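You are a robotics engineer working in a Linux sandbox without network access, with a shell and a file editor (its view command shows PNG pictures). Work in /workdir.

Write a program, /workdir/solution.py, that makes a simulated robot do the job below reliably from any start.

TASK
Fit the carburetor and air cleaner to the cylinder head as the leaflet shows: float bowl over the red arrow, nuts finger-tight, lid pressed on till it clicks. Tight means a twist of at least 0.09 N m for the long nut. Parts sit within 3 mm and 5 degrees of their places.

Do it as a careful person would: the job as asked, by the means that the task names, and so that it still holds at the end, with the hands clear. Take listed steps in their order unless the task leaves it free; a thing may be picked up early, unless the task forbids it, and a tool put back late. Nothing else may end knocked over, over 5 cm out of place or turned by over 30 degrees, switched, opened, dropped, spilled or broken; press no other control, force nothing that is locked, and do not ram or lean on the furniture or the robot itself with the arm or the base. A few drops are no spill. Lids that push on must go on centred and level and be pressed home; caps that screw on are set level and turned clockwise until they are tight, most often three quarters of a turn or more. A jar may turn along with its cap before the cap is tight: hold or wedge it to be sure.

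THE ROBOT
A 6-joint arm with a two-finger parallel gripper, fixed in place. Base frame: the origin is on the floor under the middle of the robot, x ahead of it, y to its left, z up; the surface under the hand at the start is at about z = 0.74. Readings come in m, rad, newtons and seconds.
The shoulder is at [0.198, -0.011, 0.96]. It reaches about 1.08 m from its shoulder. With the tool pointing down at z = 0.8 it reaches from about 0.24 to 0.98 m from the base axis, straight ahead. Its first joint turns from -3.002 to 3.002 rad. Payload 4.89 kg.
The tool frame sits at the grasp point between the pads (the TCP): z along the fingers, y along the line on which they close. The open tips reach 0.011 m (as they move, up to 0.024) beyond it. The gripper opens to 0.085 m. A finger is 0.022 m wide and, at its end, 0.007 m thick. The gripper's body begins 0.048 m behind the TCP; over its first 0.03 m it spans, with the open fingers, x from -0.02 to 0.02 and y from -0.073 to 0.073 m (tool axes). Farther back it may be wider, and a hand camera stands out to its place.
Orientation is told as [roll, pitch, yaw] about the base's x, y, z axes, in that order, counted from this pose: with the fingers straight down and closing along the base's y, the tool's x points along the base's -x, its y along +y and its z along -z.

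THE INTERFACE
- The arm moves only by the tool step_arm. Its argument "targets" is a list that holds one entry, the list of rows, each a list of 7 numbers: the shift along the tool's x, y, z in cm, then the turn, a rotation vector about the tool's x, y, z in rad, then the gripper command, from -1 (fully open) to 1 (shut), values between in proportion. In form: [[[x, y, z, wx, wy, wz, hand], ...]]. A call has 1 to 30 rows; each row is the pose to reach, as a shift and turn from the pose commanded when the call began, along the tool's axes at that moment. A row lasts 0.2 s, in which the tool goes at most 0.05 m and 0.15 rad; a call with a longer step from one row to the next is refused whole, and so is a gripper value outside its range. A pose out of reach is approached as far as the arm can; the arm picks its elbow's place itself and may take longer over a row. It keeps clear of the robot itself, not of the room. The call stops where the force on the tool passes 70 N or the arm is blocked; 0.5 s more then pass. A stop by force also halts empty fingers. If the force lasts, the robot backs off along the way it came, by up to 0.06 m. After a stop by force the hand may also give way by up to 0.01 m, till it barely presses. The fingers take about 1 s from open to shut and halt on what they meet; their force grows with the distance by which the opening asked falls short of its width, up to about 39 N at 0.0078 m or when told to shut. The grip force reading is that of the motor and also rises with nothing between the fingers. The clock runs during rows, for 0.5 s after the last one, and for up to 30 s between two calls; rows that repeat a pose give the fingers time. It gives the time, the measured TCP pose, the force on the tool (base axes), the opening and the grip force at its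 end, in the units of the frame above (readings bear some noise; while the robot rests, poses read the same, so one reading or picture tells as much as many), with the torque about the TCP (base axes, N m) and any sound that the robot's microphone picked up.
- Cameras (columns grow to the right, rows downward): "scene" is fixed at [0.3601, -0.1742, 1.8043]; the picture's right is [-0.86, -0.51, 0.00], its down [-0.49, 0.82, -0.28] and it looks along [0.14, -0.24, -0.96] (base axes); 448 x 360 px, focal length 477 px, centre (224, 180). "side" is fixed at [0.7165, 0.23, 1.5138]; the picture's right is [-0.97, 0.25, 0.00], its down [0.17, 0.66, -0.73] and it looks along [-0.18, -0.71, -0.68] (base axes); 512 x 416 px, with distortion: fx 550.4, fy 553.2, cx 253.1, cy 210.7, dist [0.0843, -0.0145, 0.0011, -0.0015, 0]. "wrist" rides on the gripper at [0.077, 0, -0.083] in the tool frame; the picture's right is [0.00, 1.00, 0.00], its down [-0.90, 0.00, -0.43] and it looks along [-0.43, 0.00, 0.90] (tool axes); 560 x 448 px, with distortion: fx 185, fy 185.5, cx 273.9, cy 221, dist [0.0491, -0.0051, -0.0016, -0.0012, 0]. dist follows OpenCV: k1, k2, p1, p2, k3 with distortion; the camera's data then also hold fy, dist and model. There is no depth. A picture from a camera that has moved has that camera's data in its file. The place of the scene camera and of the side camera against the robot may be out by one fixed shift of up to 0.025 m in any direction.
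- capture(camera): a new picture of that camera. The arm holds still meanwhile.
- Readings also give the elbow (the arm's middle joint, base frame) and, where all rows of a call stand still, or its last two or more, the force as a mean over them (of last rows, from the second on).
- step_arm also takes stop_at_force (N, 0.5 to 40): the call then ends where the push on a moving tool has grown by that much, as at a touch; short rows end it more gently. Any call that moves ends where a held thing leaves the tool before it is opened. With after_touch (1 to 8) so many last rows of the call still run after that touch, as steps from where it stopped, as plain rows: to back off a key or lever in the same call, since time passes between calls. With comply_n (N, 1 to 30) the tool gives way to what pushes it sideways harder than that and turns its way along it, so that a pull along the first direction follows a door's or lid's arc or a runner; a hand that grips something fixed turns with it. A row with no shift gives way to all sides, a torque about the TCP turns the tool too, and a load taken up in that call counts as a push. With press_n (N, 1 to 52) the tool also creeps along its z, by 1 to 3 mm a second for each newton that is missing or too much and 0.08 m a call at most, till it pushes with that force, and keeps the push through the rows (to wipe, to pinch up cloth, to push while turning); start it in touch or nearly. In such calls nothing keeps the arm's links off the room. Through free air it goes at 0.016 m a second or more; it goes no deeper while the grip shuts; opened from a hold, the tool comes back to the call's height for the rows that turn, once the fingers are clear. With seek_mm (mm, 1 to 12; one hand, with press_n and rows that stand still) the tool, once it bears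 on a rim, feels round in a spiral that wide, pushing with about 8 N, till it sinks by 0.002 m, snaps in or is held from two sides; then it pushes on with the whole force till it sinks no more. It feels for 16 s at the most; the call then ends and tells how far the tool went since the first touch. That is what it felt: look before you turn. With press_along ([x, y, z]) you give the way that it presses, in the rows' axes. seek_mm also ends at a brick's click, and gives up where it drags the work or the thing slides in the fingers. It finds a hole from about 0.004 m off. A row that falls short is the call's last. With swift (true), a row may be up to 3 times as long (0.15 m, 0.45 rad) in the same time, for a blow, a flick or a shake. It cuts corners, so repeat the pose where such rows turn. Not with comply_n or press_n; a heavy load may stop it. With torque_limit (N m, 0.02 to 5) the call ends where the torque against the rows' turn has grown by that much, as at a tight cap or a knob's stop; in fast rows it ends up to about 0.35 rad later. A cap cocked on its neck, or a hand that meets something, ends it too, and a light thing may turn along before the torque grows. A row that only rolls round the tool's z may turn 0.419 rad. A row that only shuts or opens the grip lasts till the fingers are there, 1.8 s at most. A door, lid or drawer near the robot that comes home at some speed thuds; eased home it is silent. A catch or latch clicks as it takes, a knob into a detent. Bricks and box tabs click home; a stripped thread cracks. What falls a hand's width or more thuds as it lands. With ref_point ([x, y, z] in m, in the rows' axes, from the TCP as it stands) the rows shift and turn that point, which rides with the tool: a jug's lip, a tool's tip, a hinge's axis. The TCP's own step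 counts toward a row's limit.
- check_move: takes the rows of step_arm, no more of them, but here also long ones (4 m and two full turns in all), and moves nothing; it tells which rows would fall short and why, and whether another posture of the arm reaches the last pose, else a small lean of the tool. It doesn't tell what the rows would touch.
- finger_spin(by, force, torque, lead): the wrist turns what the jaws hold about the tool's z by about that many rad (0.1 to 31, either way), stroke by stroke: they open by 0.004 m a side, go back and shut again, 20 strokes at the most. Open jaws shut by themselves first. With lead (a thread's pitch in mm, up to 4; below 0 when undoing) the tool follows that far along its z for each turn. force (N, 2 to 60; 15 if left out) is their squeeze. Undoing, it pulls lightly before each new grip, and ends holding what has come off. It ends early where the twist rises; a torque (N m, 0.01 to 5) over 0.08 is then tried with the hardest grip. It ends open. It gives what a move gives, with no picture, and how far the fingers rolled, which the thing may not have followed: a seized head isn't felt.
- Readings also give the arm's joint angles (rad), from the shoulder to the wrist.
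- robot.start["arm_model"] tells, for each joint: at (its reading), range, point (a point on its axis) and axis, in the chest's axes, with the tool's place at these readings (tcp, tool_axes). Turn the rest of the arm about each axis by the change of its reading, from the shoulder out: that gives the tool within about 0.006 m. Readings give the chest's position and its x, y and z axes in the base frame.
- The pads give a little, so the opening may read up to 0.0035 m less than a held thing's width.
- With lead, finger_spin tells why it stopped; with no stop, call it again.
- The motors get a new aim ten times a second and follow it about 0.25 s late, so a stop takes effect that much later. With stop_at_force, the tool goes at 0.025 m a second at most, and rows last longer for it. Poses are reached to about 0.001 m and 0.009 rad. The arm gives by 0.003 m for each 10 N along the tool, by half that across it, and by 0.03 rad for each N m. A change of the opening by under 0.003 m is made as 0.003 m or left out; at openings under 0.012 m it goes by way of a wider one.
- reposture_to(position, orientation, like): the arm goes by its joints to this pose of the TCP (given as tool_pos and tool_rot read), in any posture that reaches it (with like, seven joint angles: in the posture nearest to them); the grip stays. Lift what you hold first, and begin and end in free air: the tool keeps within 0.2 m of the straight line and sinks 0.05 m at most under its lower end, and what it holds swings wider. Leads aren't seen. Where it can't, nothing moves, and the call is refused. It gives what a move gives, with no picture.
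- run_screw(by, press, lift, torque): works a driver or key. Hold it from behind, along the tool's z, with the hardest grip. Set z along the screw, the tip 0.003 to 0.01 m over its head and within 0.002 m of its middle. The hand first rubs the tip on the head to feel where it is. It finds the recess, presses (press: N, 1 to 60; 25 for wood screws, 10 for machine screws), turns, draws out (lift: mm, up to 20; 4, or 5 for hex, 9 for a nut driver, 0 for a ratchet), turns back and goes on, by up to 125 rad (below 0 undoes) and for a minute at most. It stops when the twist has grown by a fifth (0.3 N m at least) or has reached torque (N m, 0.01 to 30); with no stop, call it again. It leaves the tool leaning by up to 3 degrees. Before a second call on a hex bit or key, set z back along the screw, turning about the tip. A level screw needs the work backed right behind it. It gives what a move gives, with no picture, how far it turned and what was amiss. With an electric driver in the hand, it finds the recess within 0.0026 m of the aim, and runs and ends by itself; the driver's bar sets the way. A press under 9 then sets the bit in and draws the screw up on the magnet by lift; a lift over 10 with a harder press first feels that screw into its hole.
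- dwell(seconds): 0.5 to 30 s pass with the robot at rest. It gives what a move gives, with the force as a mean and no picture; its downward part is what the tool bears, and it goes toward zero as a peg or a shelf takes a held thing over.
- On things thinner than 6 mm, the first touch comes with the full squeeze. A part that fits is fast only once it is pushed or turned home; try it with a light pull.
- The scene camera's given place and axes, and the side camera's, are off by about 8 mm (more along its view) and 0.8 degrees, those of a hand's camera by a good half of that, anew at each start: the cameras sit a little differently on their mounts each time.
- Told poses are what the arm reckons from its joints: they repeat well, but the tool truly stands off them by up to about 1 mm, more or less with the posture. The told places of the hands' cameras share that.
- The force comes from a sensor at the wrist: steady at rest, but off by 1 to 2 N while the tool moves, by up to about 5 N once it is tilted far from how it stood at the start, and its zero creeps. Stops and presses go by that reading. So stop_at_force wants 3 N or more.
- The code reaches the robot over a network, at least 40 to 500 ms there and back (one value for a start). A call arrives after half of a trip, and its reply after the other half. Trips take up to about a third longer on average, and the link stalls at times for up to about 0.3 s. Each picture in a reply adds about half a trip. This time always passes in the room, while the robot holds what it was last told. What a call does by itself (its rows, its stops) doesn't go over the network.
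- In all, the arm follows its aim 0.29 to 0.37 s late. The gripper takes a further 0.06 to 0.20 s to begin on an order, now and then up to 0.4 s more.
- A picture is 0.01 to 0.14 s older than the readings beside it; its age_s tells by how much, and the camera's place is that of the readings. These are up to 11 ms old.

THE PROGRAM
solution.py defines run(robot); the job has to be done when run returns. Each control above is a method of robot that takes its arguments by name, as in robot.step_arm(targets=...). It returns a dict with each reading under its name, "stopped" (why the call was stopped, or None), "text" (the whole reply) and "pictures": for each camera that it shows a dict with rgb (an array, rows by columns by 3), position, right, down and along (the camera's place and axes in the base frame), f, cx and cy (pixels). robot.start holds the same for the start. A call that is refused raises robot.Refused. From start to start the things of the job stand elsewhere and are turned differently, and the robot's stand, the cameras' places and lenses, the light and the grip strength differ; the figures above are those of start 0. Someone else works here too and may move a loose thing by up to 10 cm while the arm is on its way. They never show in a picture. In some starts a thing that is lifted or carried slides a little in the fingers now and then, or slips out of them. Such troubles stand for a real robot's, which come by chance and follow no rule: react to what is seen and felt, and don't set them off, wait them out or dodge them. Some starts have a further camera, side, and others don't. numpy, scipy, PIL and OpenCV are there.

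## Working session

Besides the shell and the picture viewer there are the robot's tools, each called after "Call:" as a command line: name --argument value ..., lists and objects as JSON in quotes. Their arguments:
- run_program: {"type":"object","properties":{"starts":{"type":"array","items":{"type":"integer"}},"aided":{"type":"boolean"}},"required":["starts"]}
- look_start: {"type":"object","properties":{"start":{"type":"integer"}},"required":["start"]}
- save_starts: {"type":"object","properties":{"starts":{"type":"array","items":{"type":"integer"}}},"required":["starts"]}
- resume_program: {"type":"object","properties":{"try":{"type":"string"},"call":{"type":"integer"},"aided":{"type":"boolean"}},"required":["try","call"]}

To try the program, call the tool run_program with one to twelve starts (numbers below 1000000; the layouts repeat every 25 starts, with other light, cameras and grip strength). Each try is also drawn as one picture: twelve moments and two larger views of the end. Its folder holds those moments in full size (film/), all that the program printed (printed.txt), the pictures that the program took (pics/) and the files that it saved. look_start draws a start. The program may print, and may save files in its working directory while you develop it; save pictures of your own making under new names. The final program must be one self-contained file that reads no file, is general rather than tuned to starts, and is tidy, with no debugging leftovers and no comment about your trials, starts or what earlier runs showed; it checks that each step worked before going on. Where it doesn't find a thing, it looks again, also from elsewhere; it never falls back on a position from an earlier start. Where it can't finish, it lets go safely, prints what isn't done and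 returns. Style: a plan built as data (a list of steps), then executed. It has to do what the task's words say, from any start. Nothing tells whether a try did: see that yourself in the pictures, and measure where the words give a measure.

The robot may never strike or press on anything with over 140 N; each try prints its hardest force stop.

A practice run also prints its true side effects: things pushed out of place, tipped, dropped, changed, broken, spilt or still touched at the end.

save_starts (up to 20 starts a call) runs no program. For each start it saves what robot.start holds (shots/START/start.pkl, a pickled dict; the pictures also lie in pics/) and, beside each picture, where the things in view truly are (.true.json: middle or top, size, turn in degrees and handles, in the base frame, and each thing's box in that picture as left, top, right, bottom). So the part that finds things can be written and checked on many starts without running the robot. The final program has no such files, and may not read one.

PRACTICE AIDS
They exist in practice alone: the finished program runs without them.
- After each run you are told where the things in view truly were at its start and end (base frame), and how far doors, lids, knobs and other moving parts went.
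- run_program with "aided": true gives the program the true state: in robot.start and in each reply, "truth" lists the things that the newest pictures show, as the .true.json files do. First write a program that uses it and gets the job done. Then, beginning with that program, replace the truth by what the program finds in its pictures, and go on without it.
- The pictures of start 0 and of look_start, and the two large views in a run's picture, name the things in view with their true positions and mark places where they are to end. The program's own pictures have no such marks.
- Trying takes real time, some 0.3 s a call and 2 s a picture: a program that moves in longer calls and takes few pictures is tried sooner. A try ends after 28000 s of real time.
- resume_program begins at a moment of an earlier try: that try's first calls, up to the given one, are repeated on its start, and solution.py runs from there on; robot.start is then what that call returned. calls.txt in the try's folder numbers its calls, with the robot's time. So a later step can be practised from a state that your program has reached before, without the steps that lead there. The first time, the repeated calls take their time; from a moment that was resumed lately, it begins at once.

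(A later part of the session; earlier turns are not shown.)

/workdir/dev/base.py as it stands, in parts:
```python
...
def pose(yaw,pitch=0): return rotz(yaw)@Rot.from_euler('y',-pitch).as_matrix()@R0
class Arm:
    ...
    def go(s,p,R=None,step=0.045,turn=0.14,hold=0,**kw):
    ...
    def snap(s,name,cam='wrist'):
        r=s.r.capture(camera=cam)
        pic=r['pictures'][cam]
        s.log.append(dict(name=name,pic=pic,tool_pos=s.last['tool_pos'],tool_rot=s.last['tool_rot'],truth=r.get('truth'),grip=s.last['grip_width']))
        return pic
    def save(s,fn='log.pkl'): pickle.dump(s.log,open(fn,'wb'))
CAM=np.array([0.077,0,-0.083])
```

```bash
cd /workdir; ls -R runs/004_start16 | head -60; cat runs/004_start16/calls.txt | head -30; cat > dev/v1.py <<'E'
import pickle,numpy as np,cv2
L=pickle.load(open('runs/004_start16/log.pkl','rb'))
def proj(pic,P):
    d=P-pic['position']; x=d@pic['right']; y=d@pic['down']; z=d@pic['along']
    x=x/z;y=y/z; r2=x*x+y*y; k1,k2,p1,p2,k3=pic['dist']
    f=1+k1*r2+k2*r2*r2
    return (x*f+2*p1*x*y+p2*(r2+2*x*x))*pic['f']+pic['cx'],(y*f+p1*(r2+2*y*y)+2*p2*x*y)*pic['fy']+pic['cy']
ims=[l['pic']['rgb'][::-1,::-1] for l in L]
cv2.imwrite('v/a.png',np.vstack([np.hstack(ims[i:i+3]) for i in (0,3,6)])[...,::-1])
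E
python3 dev/v1.py
```

```text
runs/004_start16:
calls.txt
film
film.png
log.pkl
pics
printed.txt
solution.py

runs/004_start16/film:
00_0s.png
01_0s.png
02_7s.png
03_7s.png
04_14s.png
05_14s.png
06_19s.png
07_19s.png
08_27s.png
09_27s.png
10_27s.png
11_27s.png

runs/004_start16/pics:
000_scene.json
000_scene.png
000_side.json
000_side.png
000_wrist.json
000_wrist.png
003_wrist.json
003_wrist.png
006_wrist.json
006_wrist.png
008_wrist.json
008_wrist.png
010_wrist.json
010_wrist.png
013_wrist.json
013_wrist.png
015_wrist.json
015_wrist.png
017_wrist.json
017_wrist.png
020_wrist.json
020_wrist.png
022_wrist.json
022_wrist.png
1 1.8 s step_arm
2 3.9 s step_arm
3 4.3 s capture
4 6.5 s step_arm
5 7.0 s capture
6 8.7 s step_arm
7 9.1 s capture
8 10.9 s step_arm
9 11.3 s capture
10 13.9 s step_arm
11 14.2 s capture
12 15.7 s step_arm
13 16.1 s capture
14 18.7 s step_arm
15 19.1 s capture
16 20.9 s step_arm
17 21.4 s capture
18 23.3 s step_arm
19 23.9 s capture
20 26.6 s step_arm
```

View /workdir/v/a.png

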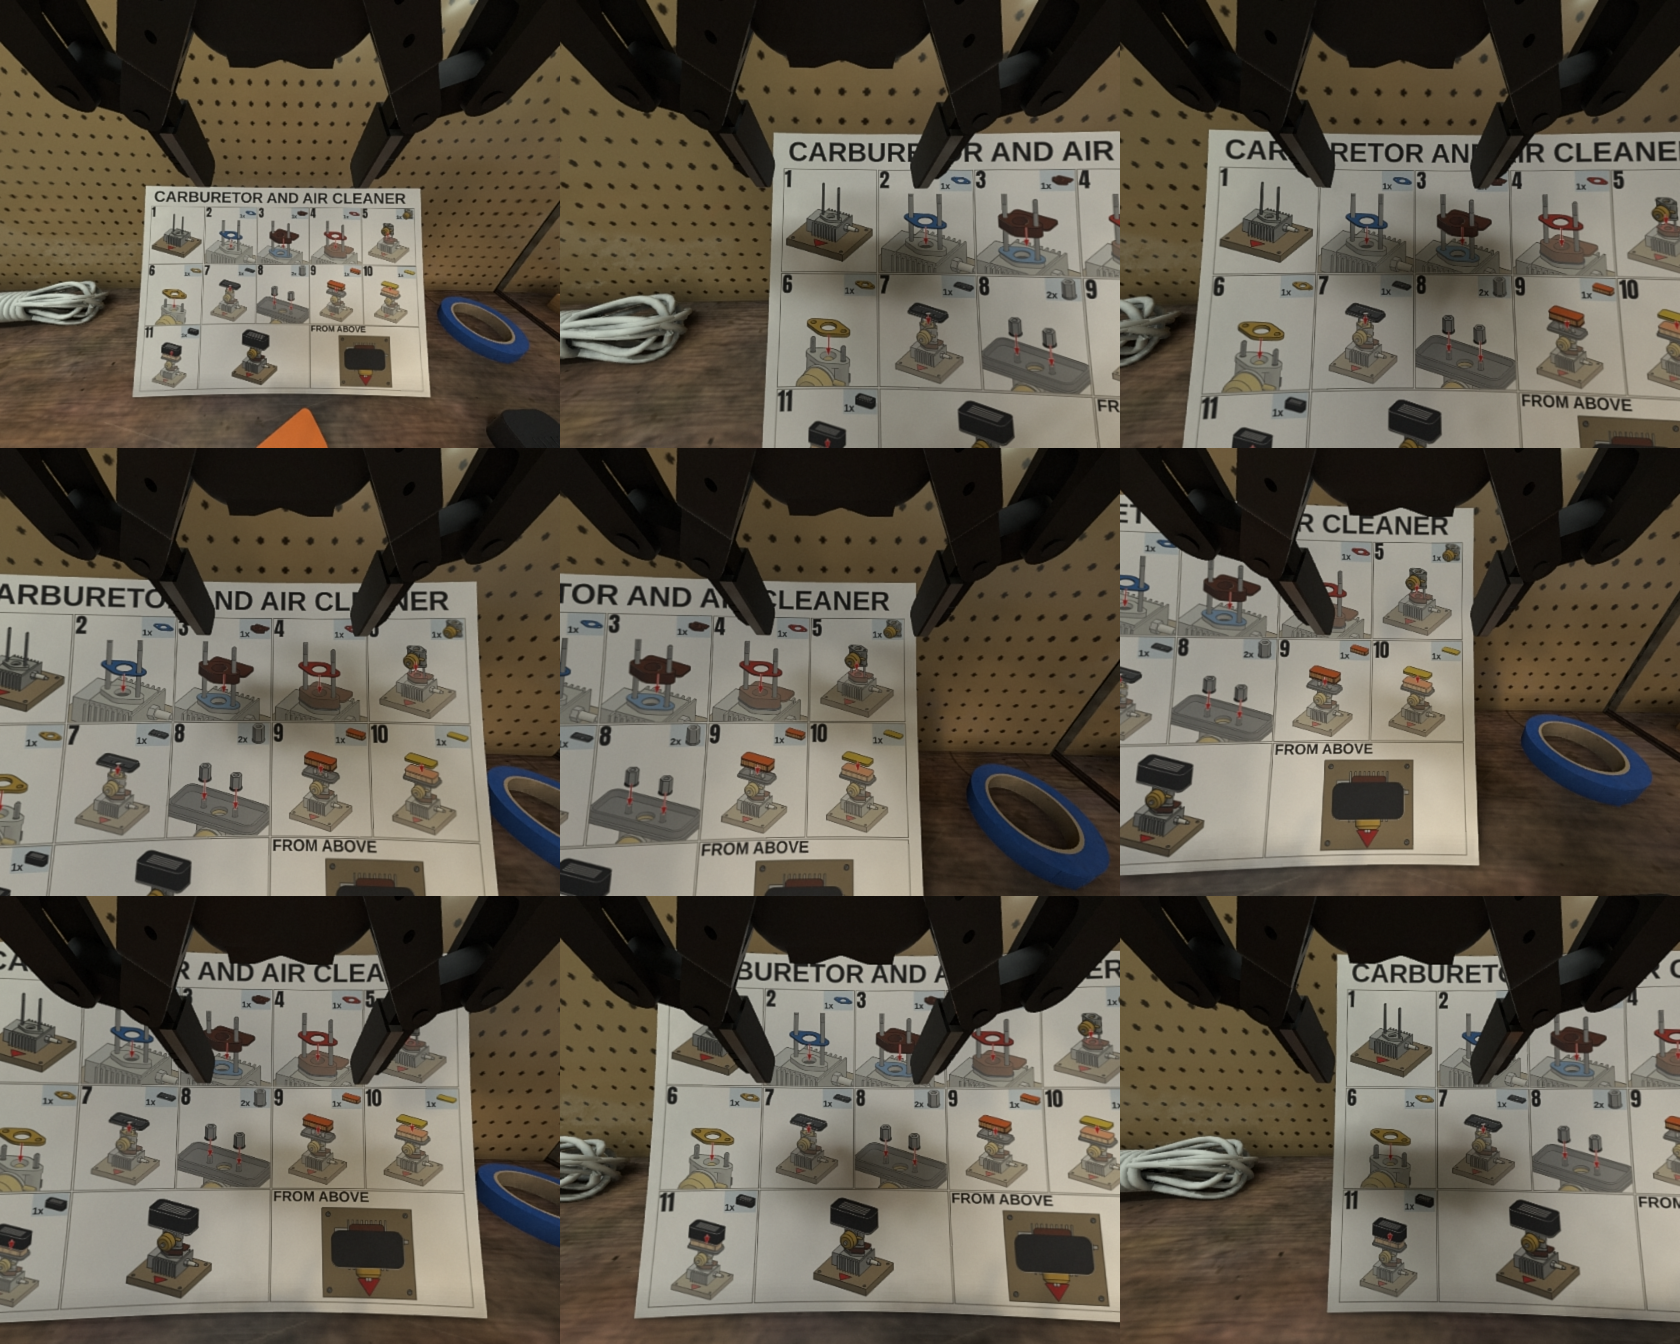

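```bash
cd /workdir; cat > dev/v1.py <<'E'
import pickle,numpy as np,cv2
L=pickle.load(open('runs/004_start16/log.pkl','rb'))
ims=[l['pic']['rgb'][::-1,::-1] for l in L]
a=cv2.resize(ims[2][160:400,80:520],None,fx=3.5,fy=3.5,interpolation=cv2.INTER_CUBIC)
b=cv2.resize(ims[6][190:420,80:520],None,fx=3.5,fy=3.5,interpolation=cv2.INTER_CUBIC)
M=np.vstack([a,b]); M=(255*(M/255.)**0.7).astype(np.uint8)
cv2.imwrite('v/a.png',M[...,::-1])
E
python3 dev/v1.py
```

```text
(no output)
```

View /workdir/v/a.png

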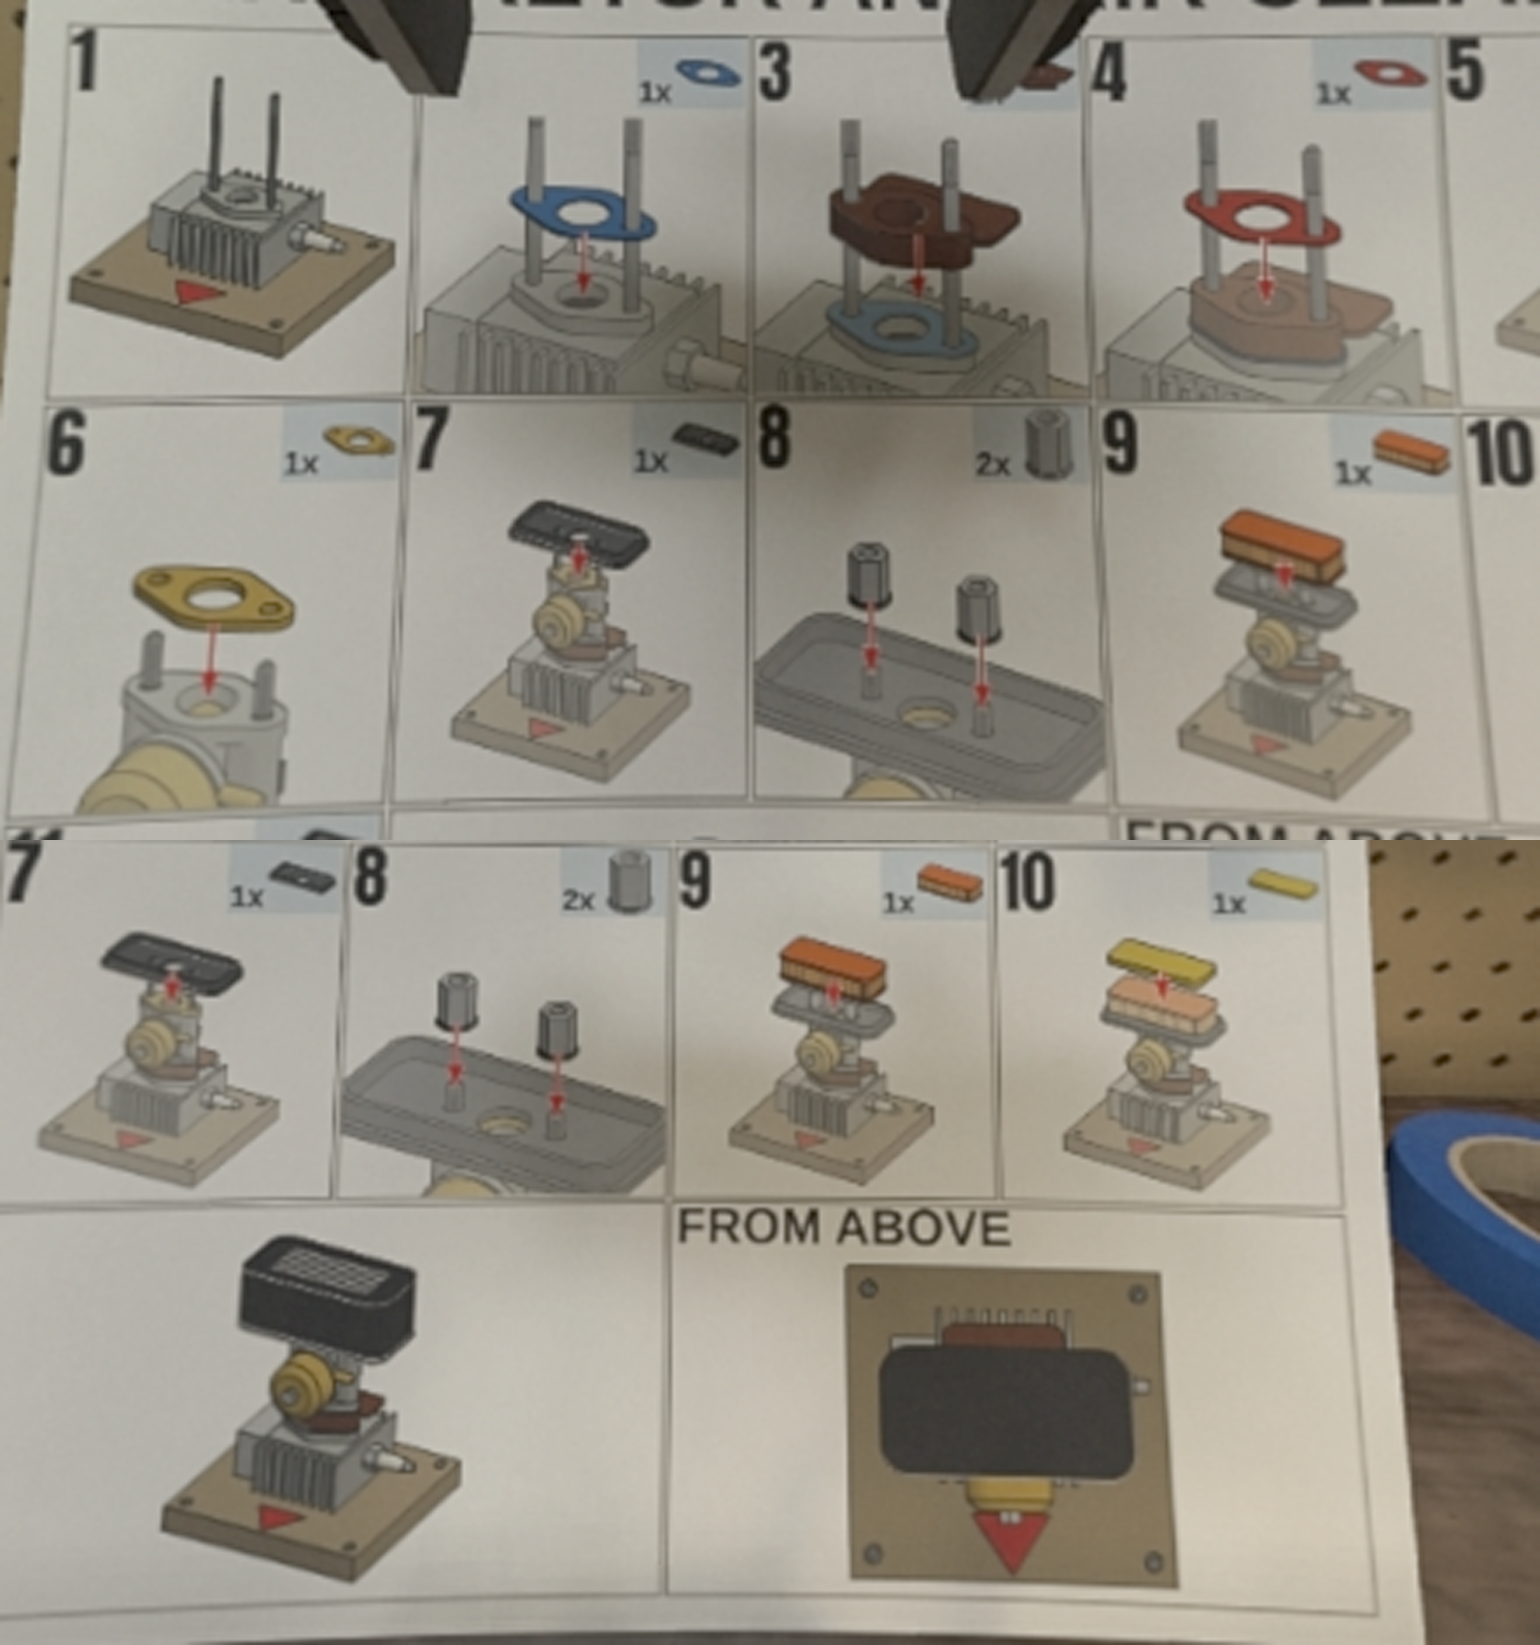

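```bash
cd /workdir; cat > dev/e2.py <<'E'
def look(a,name,P,yaw,dist,pitch=0,off=0.25):
    R=pose(yaw,pitch)
    ang=-np.radians(25.5)+off   # direction in tool frame
    d=R@np.array([np.sin(ang),0,np.cos(ang)])
    p=np.array(P)-d*dist-R@CAM
    a.go(p,R,hold=2); a.snap(name)
def run(robot):
    a=Arm(robot)
    T=robot.start['truth']; T=T['things'] if isinstance(T,dict) else T
    pic=robot.start['pictures']['scene']
    ray=pic['along']+pic['right']*(262-pic['cx'])/pic['f']+pic['down']*(175-pic['cy'])/pic['f']
    H=pic['position']+ray*(0.80-pic['position'][2])/ray[2]; print(H)
    a.go([0.55,0.3,1.0])
    for yaw in (-1.5,-0.7,0,0.7,1.5):
        look(a,'head',[H[0],H[1],0.84],yaw,0.17)
    look(a,'head',[H[0],H[1],0.84],0,0.17,pitch=0.7)
    for t in T:
        if t['name'] in('carburetor leaflet','gasket stand'): continue
        c=np.array(t['centre']); top=t['foot_top_z'][1]
        a.go([*a.p[:2],0.97]); a.go([*c[:2],0.97],pose(0))
        for yaw,off in ((0,0.445),(0,0.0),(1.2,0.0)):
            look(a,t['name'],[c[0],c[1],top],yaw,0.125 if off>0 else 0.14,off=off)
    a.go([*a.p[:2],1.0])
    a.save()
E
cat dev/base.py dev/e2.py > solution.py
```

```text
(no output)
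```

Call:
run_program --starts '[16]' --aided true

```text
start 16: the program ran to its end; ended at 175 s after 102 calls; force stops 0; side effects: none; picture: runs/005_start16/film.png
truly, at the start (base frame, m): port gasket middle [0.604, 0.558, 0.755], turned -82.0 degrees; insulator block middle [0.468, 0.536, 0.747], turned -24.0 degrees; carburetor gasket middle [0.669, 0.567, 0.755], turned -82.0 degrees; carburetor middle [0.499, 0.695, 0.766], turned 37.0 degrees; spacer plate middle [0.733, 0.576, 0.756], turned -82.0 degrees; air cleaner base middle [0.52, 0.25, 0.746], turned 131.0 degrees; pleated filter middle [0.746, 0.324, 0.754], turned -60.0 degrees; foam pad middle [0.579, -0.081, 0.744], turned 47.0 degrees; long nut middle [0.549, 0.115, 0.747], turned -48.0 degrees; long nut middle [0.669, 0.279, 0.747], turned 44.0 degrees; air cleaner lid middle [0.729, 0.03, 0.761], turned 4.0 degrees; carburetor leaflet middle [0.909, 0.32, 0.873], turned -90.0 degrees; gasket stand middle [0.668, 0.567, 0.747], turned -82.0 degrees
truly, at the end (base frame, m): port gasket middle [0.604, 0.558, 0.755], turned -82.0 degrees; insulator block middle [0.468, 0.536, 0.747], turned -24.0 degrees; carburetor gasket middle [0.669, 0.567, 0.755], turned -82.0 degrees; carburetor middle [0.499, 0.695, 0.766], turned 37.0 degrees; spacer plate middle [0.733, 0.576, 0.756], turned -82.0 degrees; air cleaner base middle [0.52, 0.25, 0.746], turned 131.0 degrees; pleated filter middle [0.746, 0.324, 0.754], turned -60.0 degrees; foam pad middle [0.579, -0.081, 0.744], turned 47.0 degrees; long nut middle [0.549, 0.115, 0.747], turned -48.0 degrees; long nut middle [0.669, 0.279, 0.747], turned 44.0 degrees; air cleaner lid middle [0.729, 0.03, 0.761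], turned 4.0 degrees; masking tape middle [0.92, -0.05, 0.752], turned -90.0 degrees; carburetor leaflet middle [0.909, 0.32, 0.873], turned -90.0 degrees
[0.55672864 0.39768206 0.8       ]
```

```bash
cd /workdir; cat > dev/show.py <<'E'
import pickle,numpy as np,cv2,sys
fn=sys.argv[1]; idx=eval(sys.argv[2]); cols=int(sys.argv[3]); crop=eval(sys.argv[4]) if len(sys.argv)>4 else (0,448,0,560); sc=float(sys.argv[5]) if len(sys.argv)>5 else 1
L=pickle.load(open(fn,'rb'))
ims=[]
for i in idx:
    if i>=len(L): continue
    im=L[i]['pic']['rgb'][crop[0]:crop[1],crop[2]:crop[3]]
    im=cv2.resize(im,None,fx=sc,fy=sc,interpolation=cv2.INTER_CUBIC)
    im=(255*(im/255.)**0.75).astype(np.uint8)
    cv2.putText(im,f"{i} {L[i]['name']}",(5,15),0,0.5,(0,255,0),1); ims.append(im)
while len(ims)%cols: ims.append(ims[0]*0)
cv2.imwrite('v/a.png',np.vstack([np.hstack(ims[i:i+cols]) for i in range(0,len(ims),cols)])[...,::-1])
E
python3 dev/show.py runs/005_start16/log.pkl "range(0,6)" 3
```

```text
(no output)
```

View /workdir/v/a.png

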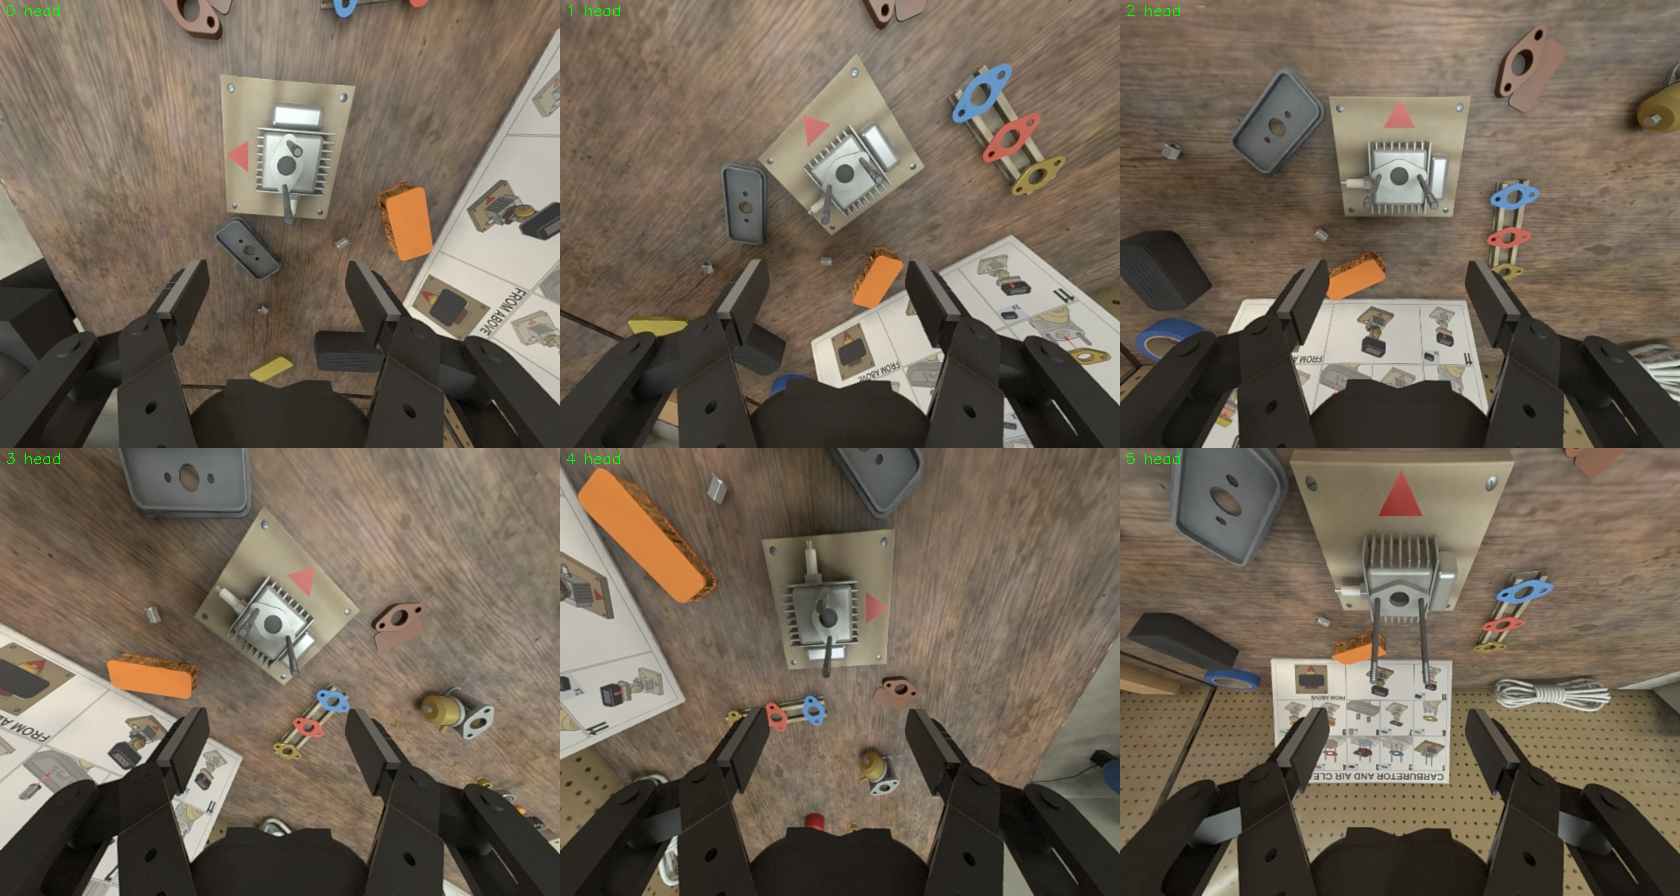

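```bash
cd /workdir; python3 dev/show.py runs/005_start16/log.pkl "range(6,24)" 6 "(30,330,150,400)" 1.25; cp v/a.png v/b.png;  python3 dev/show.py runs/005_start16/log.pkl "range(24,39)" 6 "(30,330,150,400)" 1.25
```

```text
(no output)
```

View /workdir/v/b.png

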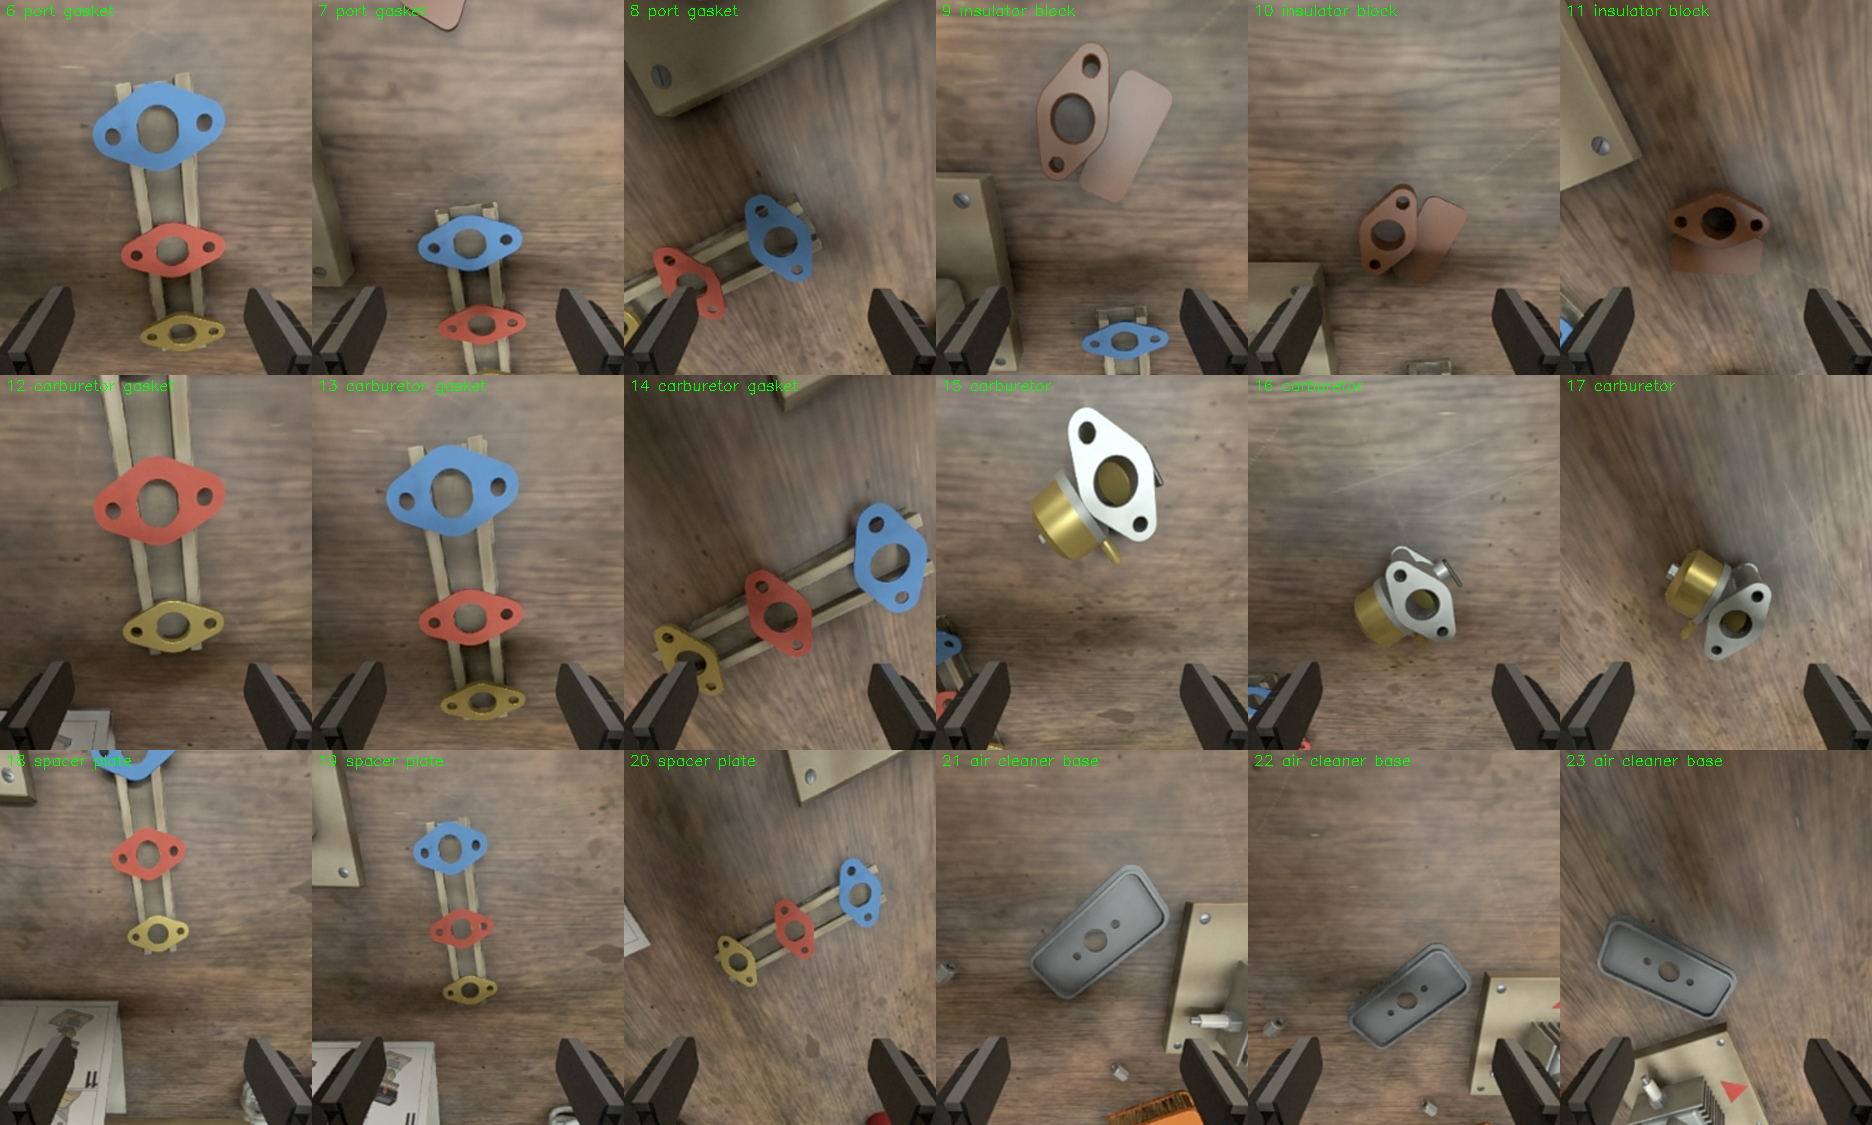

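View /workdir/v/a.png

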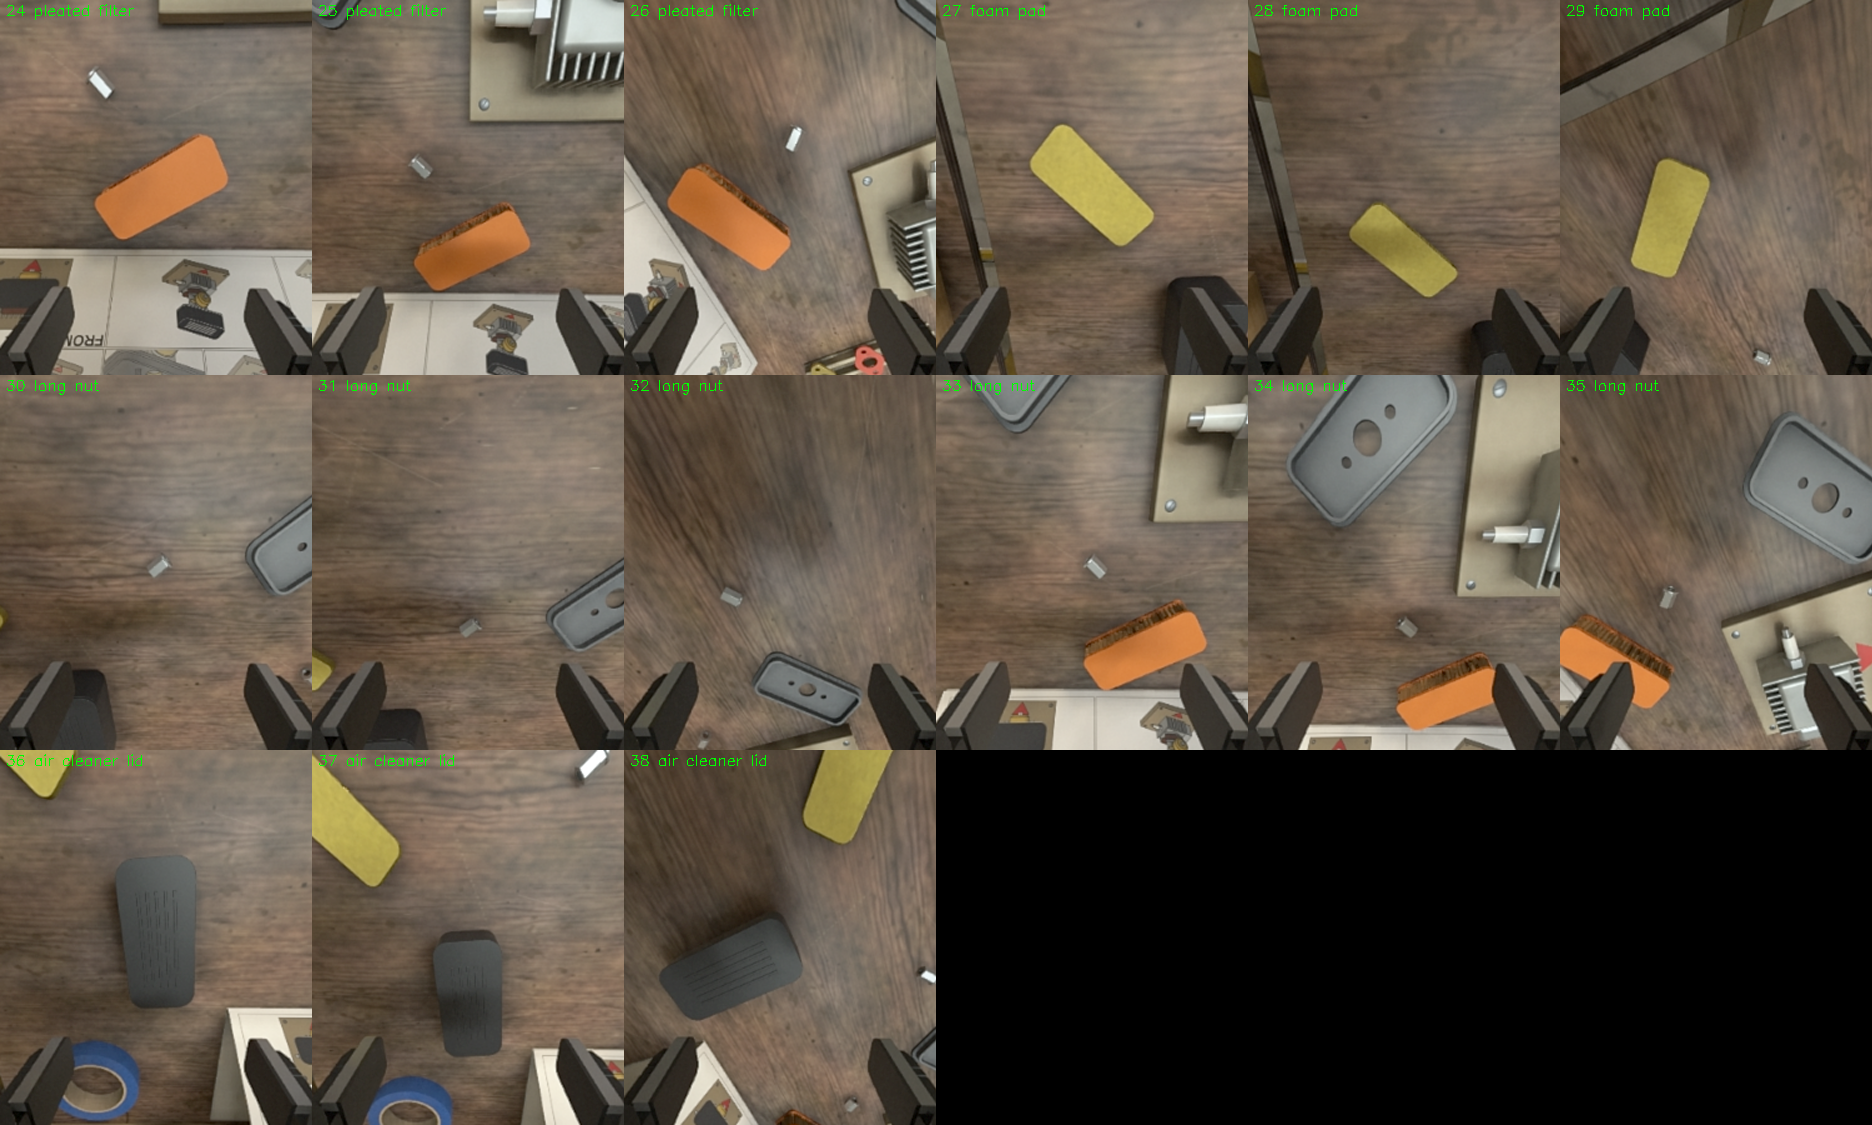

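```bash
cd /workdir; python3 -c "
import pickle,numpy as np
L=pickle.load(open('runs/005_start16/log.pkl','rb'))
for i,l in enumerate(L[:24]): print(i,l['name'],l['tool_pos'],l['tool_rot'],l['pic']['position'])
"; cat runs/005_start16/calls.txt | sed -n 40,60p; ls -la runs/005_start16/
```

```text
0 head [0.56, 0.3537, 0.9234] [-0.004, 0.0, -1.501] [0.5559 0.43   1.0066]
1 head [0.5894, 0.3691, 0.9239] [0.0, 0.004, -0.703] [0.5321 0.4186 1.007 ]
2 head [0.6009, 0.398, 0.9242] [-0.003, 0.002, -0.003] [0.5252 0.3981 1.0073]
3 head [0.5897, 0.4262, 0.9235] [-0.003, 0.004, 0.702] [0.532  0.3767 1.007 ]
4 head [0.5599, 0.4415, 0.9241] [0.0, -0.002, 1.501] [0.5553 0.3647 1.0069]
5 head [0.5363, 0.3976, 0.9324] [0.003, -0.699, -0.002] [0.4248 0.3969 0.9467]
6 port gasket [0.6803, 0.5586, 0.7971] [0.002, -0.002, -0.003] [0.6047 0.5581 0.8803]
7 port gasket [0.6203, 0.5584, 0.7987] [0.002, -0.002, -0.002] [0.5443 0.5583 0.8815]
8 port gasket [0.6093, 0.5742, 0.7984] [0.0, -0.001, 1.199] [0.5824 0.5022 0.8811]
9 insulator block [0.5437, 0.536, 0.7959] [-0.003, 0.0, -0.003] [0.4681 0.5364 0.8792]
10 insulator block [0.4842, 0.5366, 0.7976] [-0.003, 0.0, -0.002] [0.4084 0.5365 0.8809]
11 insulator block [0.4738, 0.5517, 0.7976] [0.0, 0.003, 1.197] [0.4469 0.4802 0.8809]
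12 carburetor gasket [0.7454, 0.5672, 0.7971] [0.0, 0.002, -0.004] [0.6699 0.567  0.8803]
13 carburetor gasket [0.6851, 0.5668, 0.7989] [0.0, 0.002, -0.004] [0.6094 0.5669 0.8819]
14 carburetor gasket [0.6736, 0.5829, 0.7983] [-0.002, 0.003, 1.199] [0.6471 0.5113 0.8817]
15 carburetor [0.5757, 0.6948, 0.8342] [-0.002, -0.001, 0.002] [0.4996 0.695  0.9174]
16 carburetor [0.5148, 0.6949, 0.8358] [-0.002, -0.001, 0.002] [0.4389 0.6946 0.9188]
17 carburetor [0.5041, 0.7108, 0.8358] [0.002, 0.002, 1.199] [0.4775 0.6387 0.9192]
18 spacer plate [0.7618, 0.5751, 0.9016] [0.005, -0.002, 0.002] [0.6858 0.5745 0.9845]
19 spacer plate [0.7013, 0.5746, 0.9026] [0.005, -0.004, 0.002] [0.6253 0.5738 0.9856]
20 spacer plate [0.6909, 0.5909, 0.9026] [-0.003, -0.003, 1.203] [0.6639 0.5185 0.9856]
21 air cleaner base [0.5483, 0.2487, 0.8639] [0.003, -0.009, 0.0] [0.4718 0.2479 0.9462]
22 air cleaner base [0.4884, 0.2487, 0.8651] [0.003, -0.009, 0.0] [0.4117 0.2478 0.9475]
23 air cleaner base [0.4776, 0.2642, 0.8651] [-0.002, -0.009, 1.201] [0.4504 0.1917 0.9475]
40 69.5 s step_arm
41 69.9 s capture
42 71.9 s step_arm
43 72.3 s capture
44 75.8 s step_arm
45 76.2 s capture
46 78.0 s step_arm
47 80.9 s step_arm
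48 82.5 s step_arm
49 82.9 s capture
50 84.9 s step_arm
51 85.3 s capture
52 88.8 s step_arm
53 89.3 s capture
54 91.4 s step_arm
55 94.6 s step_arm
56 97.0 s step_arm
57 97.4 s capture
58 99.3 s step_arm
59 99.8 s capture
60 103.1 s step_arm
total 30336
drwxr-xr-x 4 agent agent     4096 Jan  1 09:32 .
drwxr-xr-x 5 agent agent     4096 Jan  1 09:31 ..
-rw-r--r-- 1 agent agent     1931 Jan  1  1970 calls.txt
drwxr-xr-x 2 agent agent     4096 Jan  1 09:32 film
-rw-r--r-- 1 agent agent  1575530 Jan  1  1970 film.png
-rw-r--r-- 1 agent agent 29455206 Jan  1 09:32 log.pkl
drwxr-xr-x 2 agent agent     4096 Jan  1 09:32 pics
-rw-r--r-- 1 agent agent       35 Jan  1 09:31 printed.txt
-rw-r--r-- 1 agent agent     2985 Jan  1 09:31 solution.py
```

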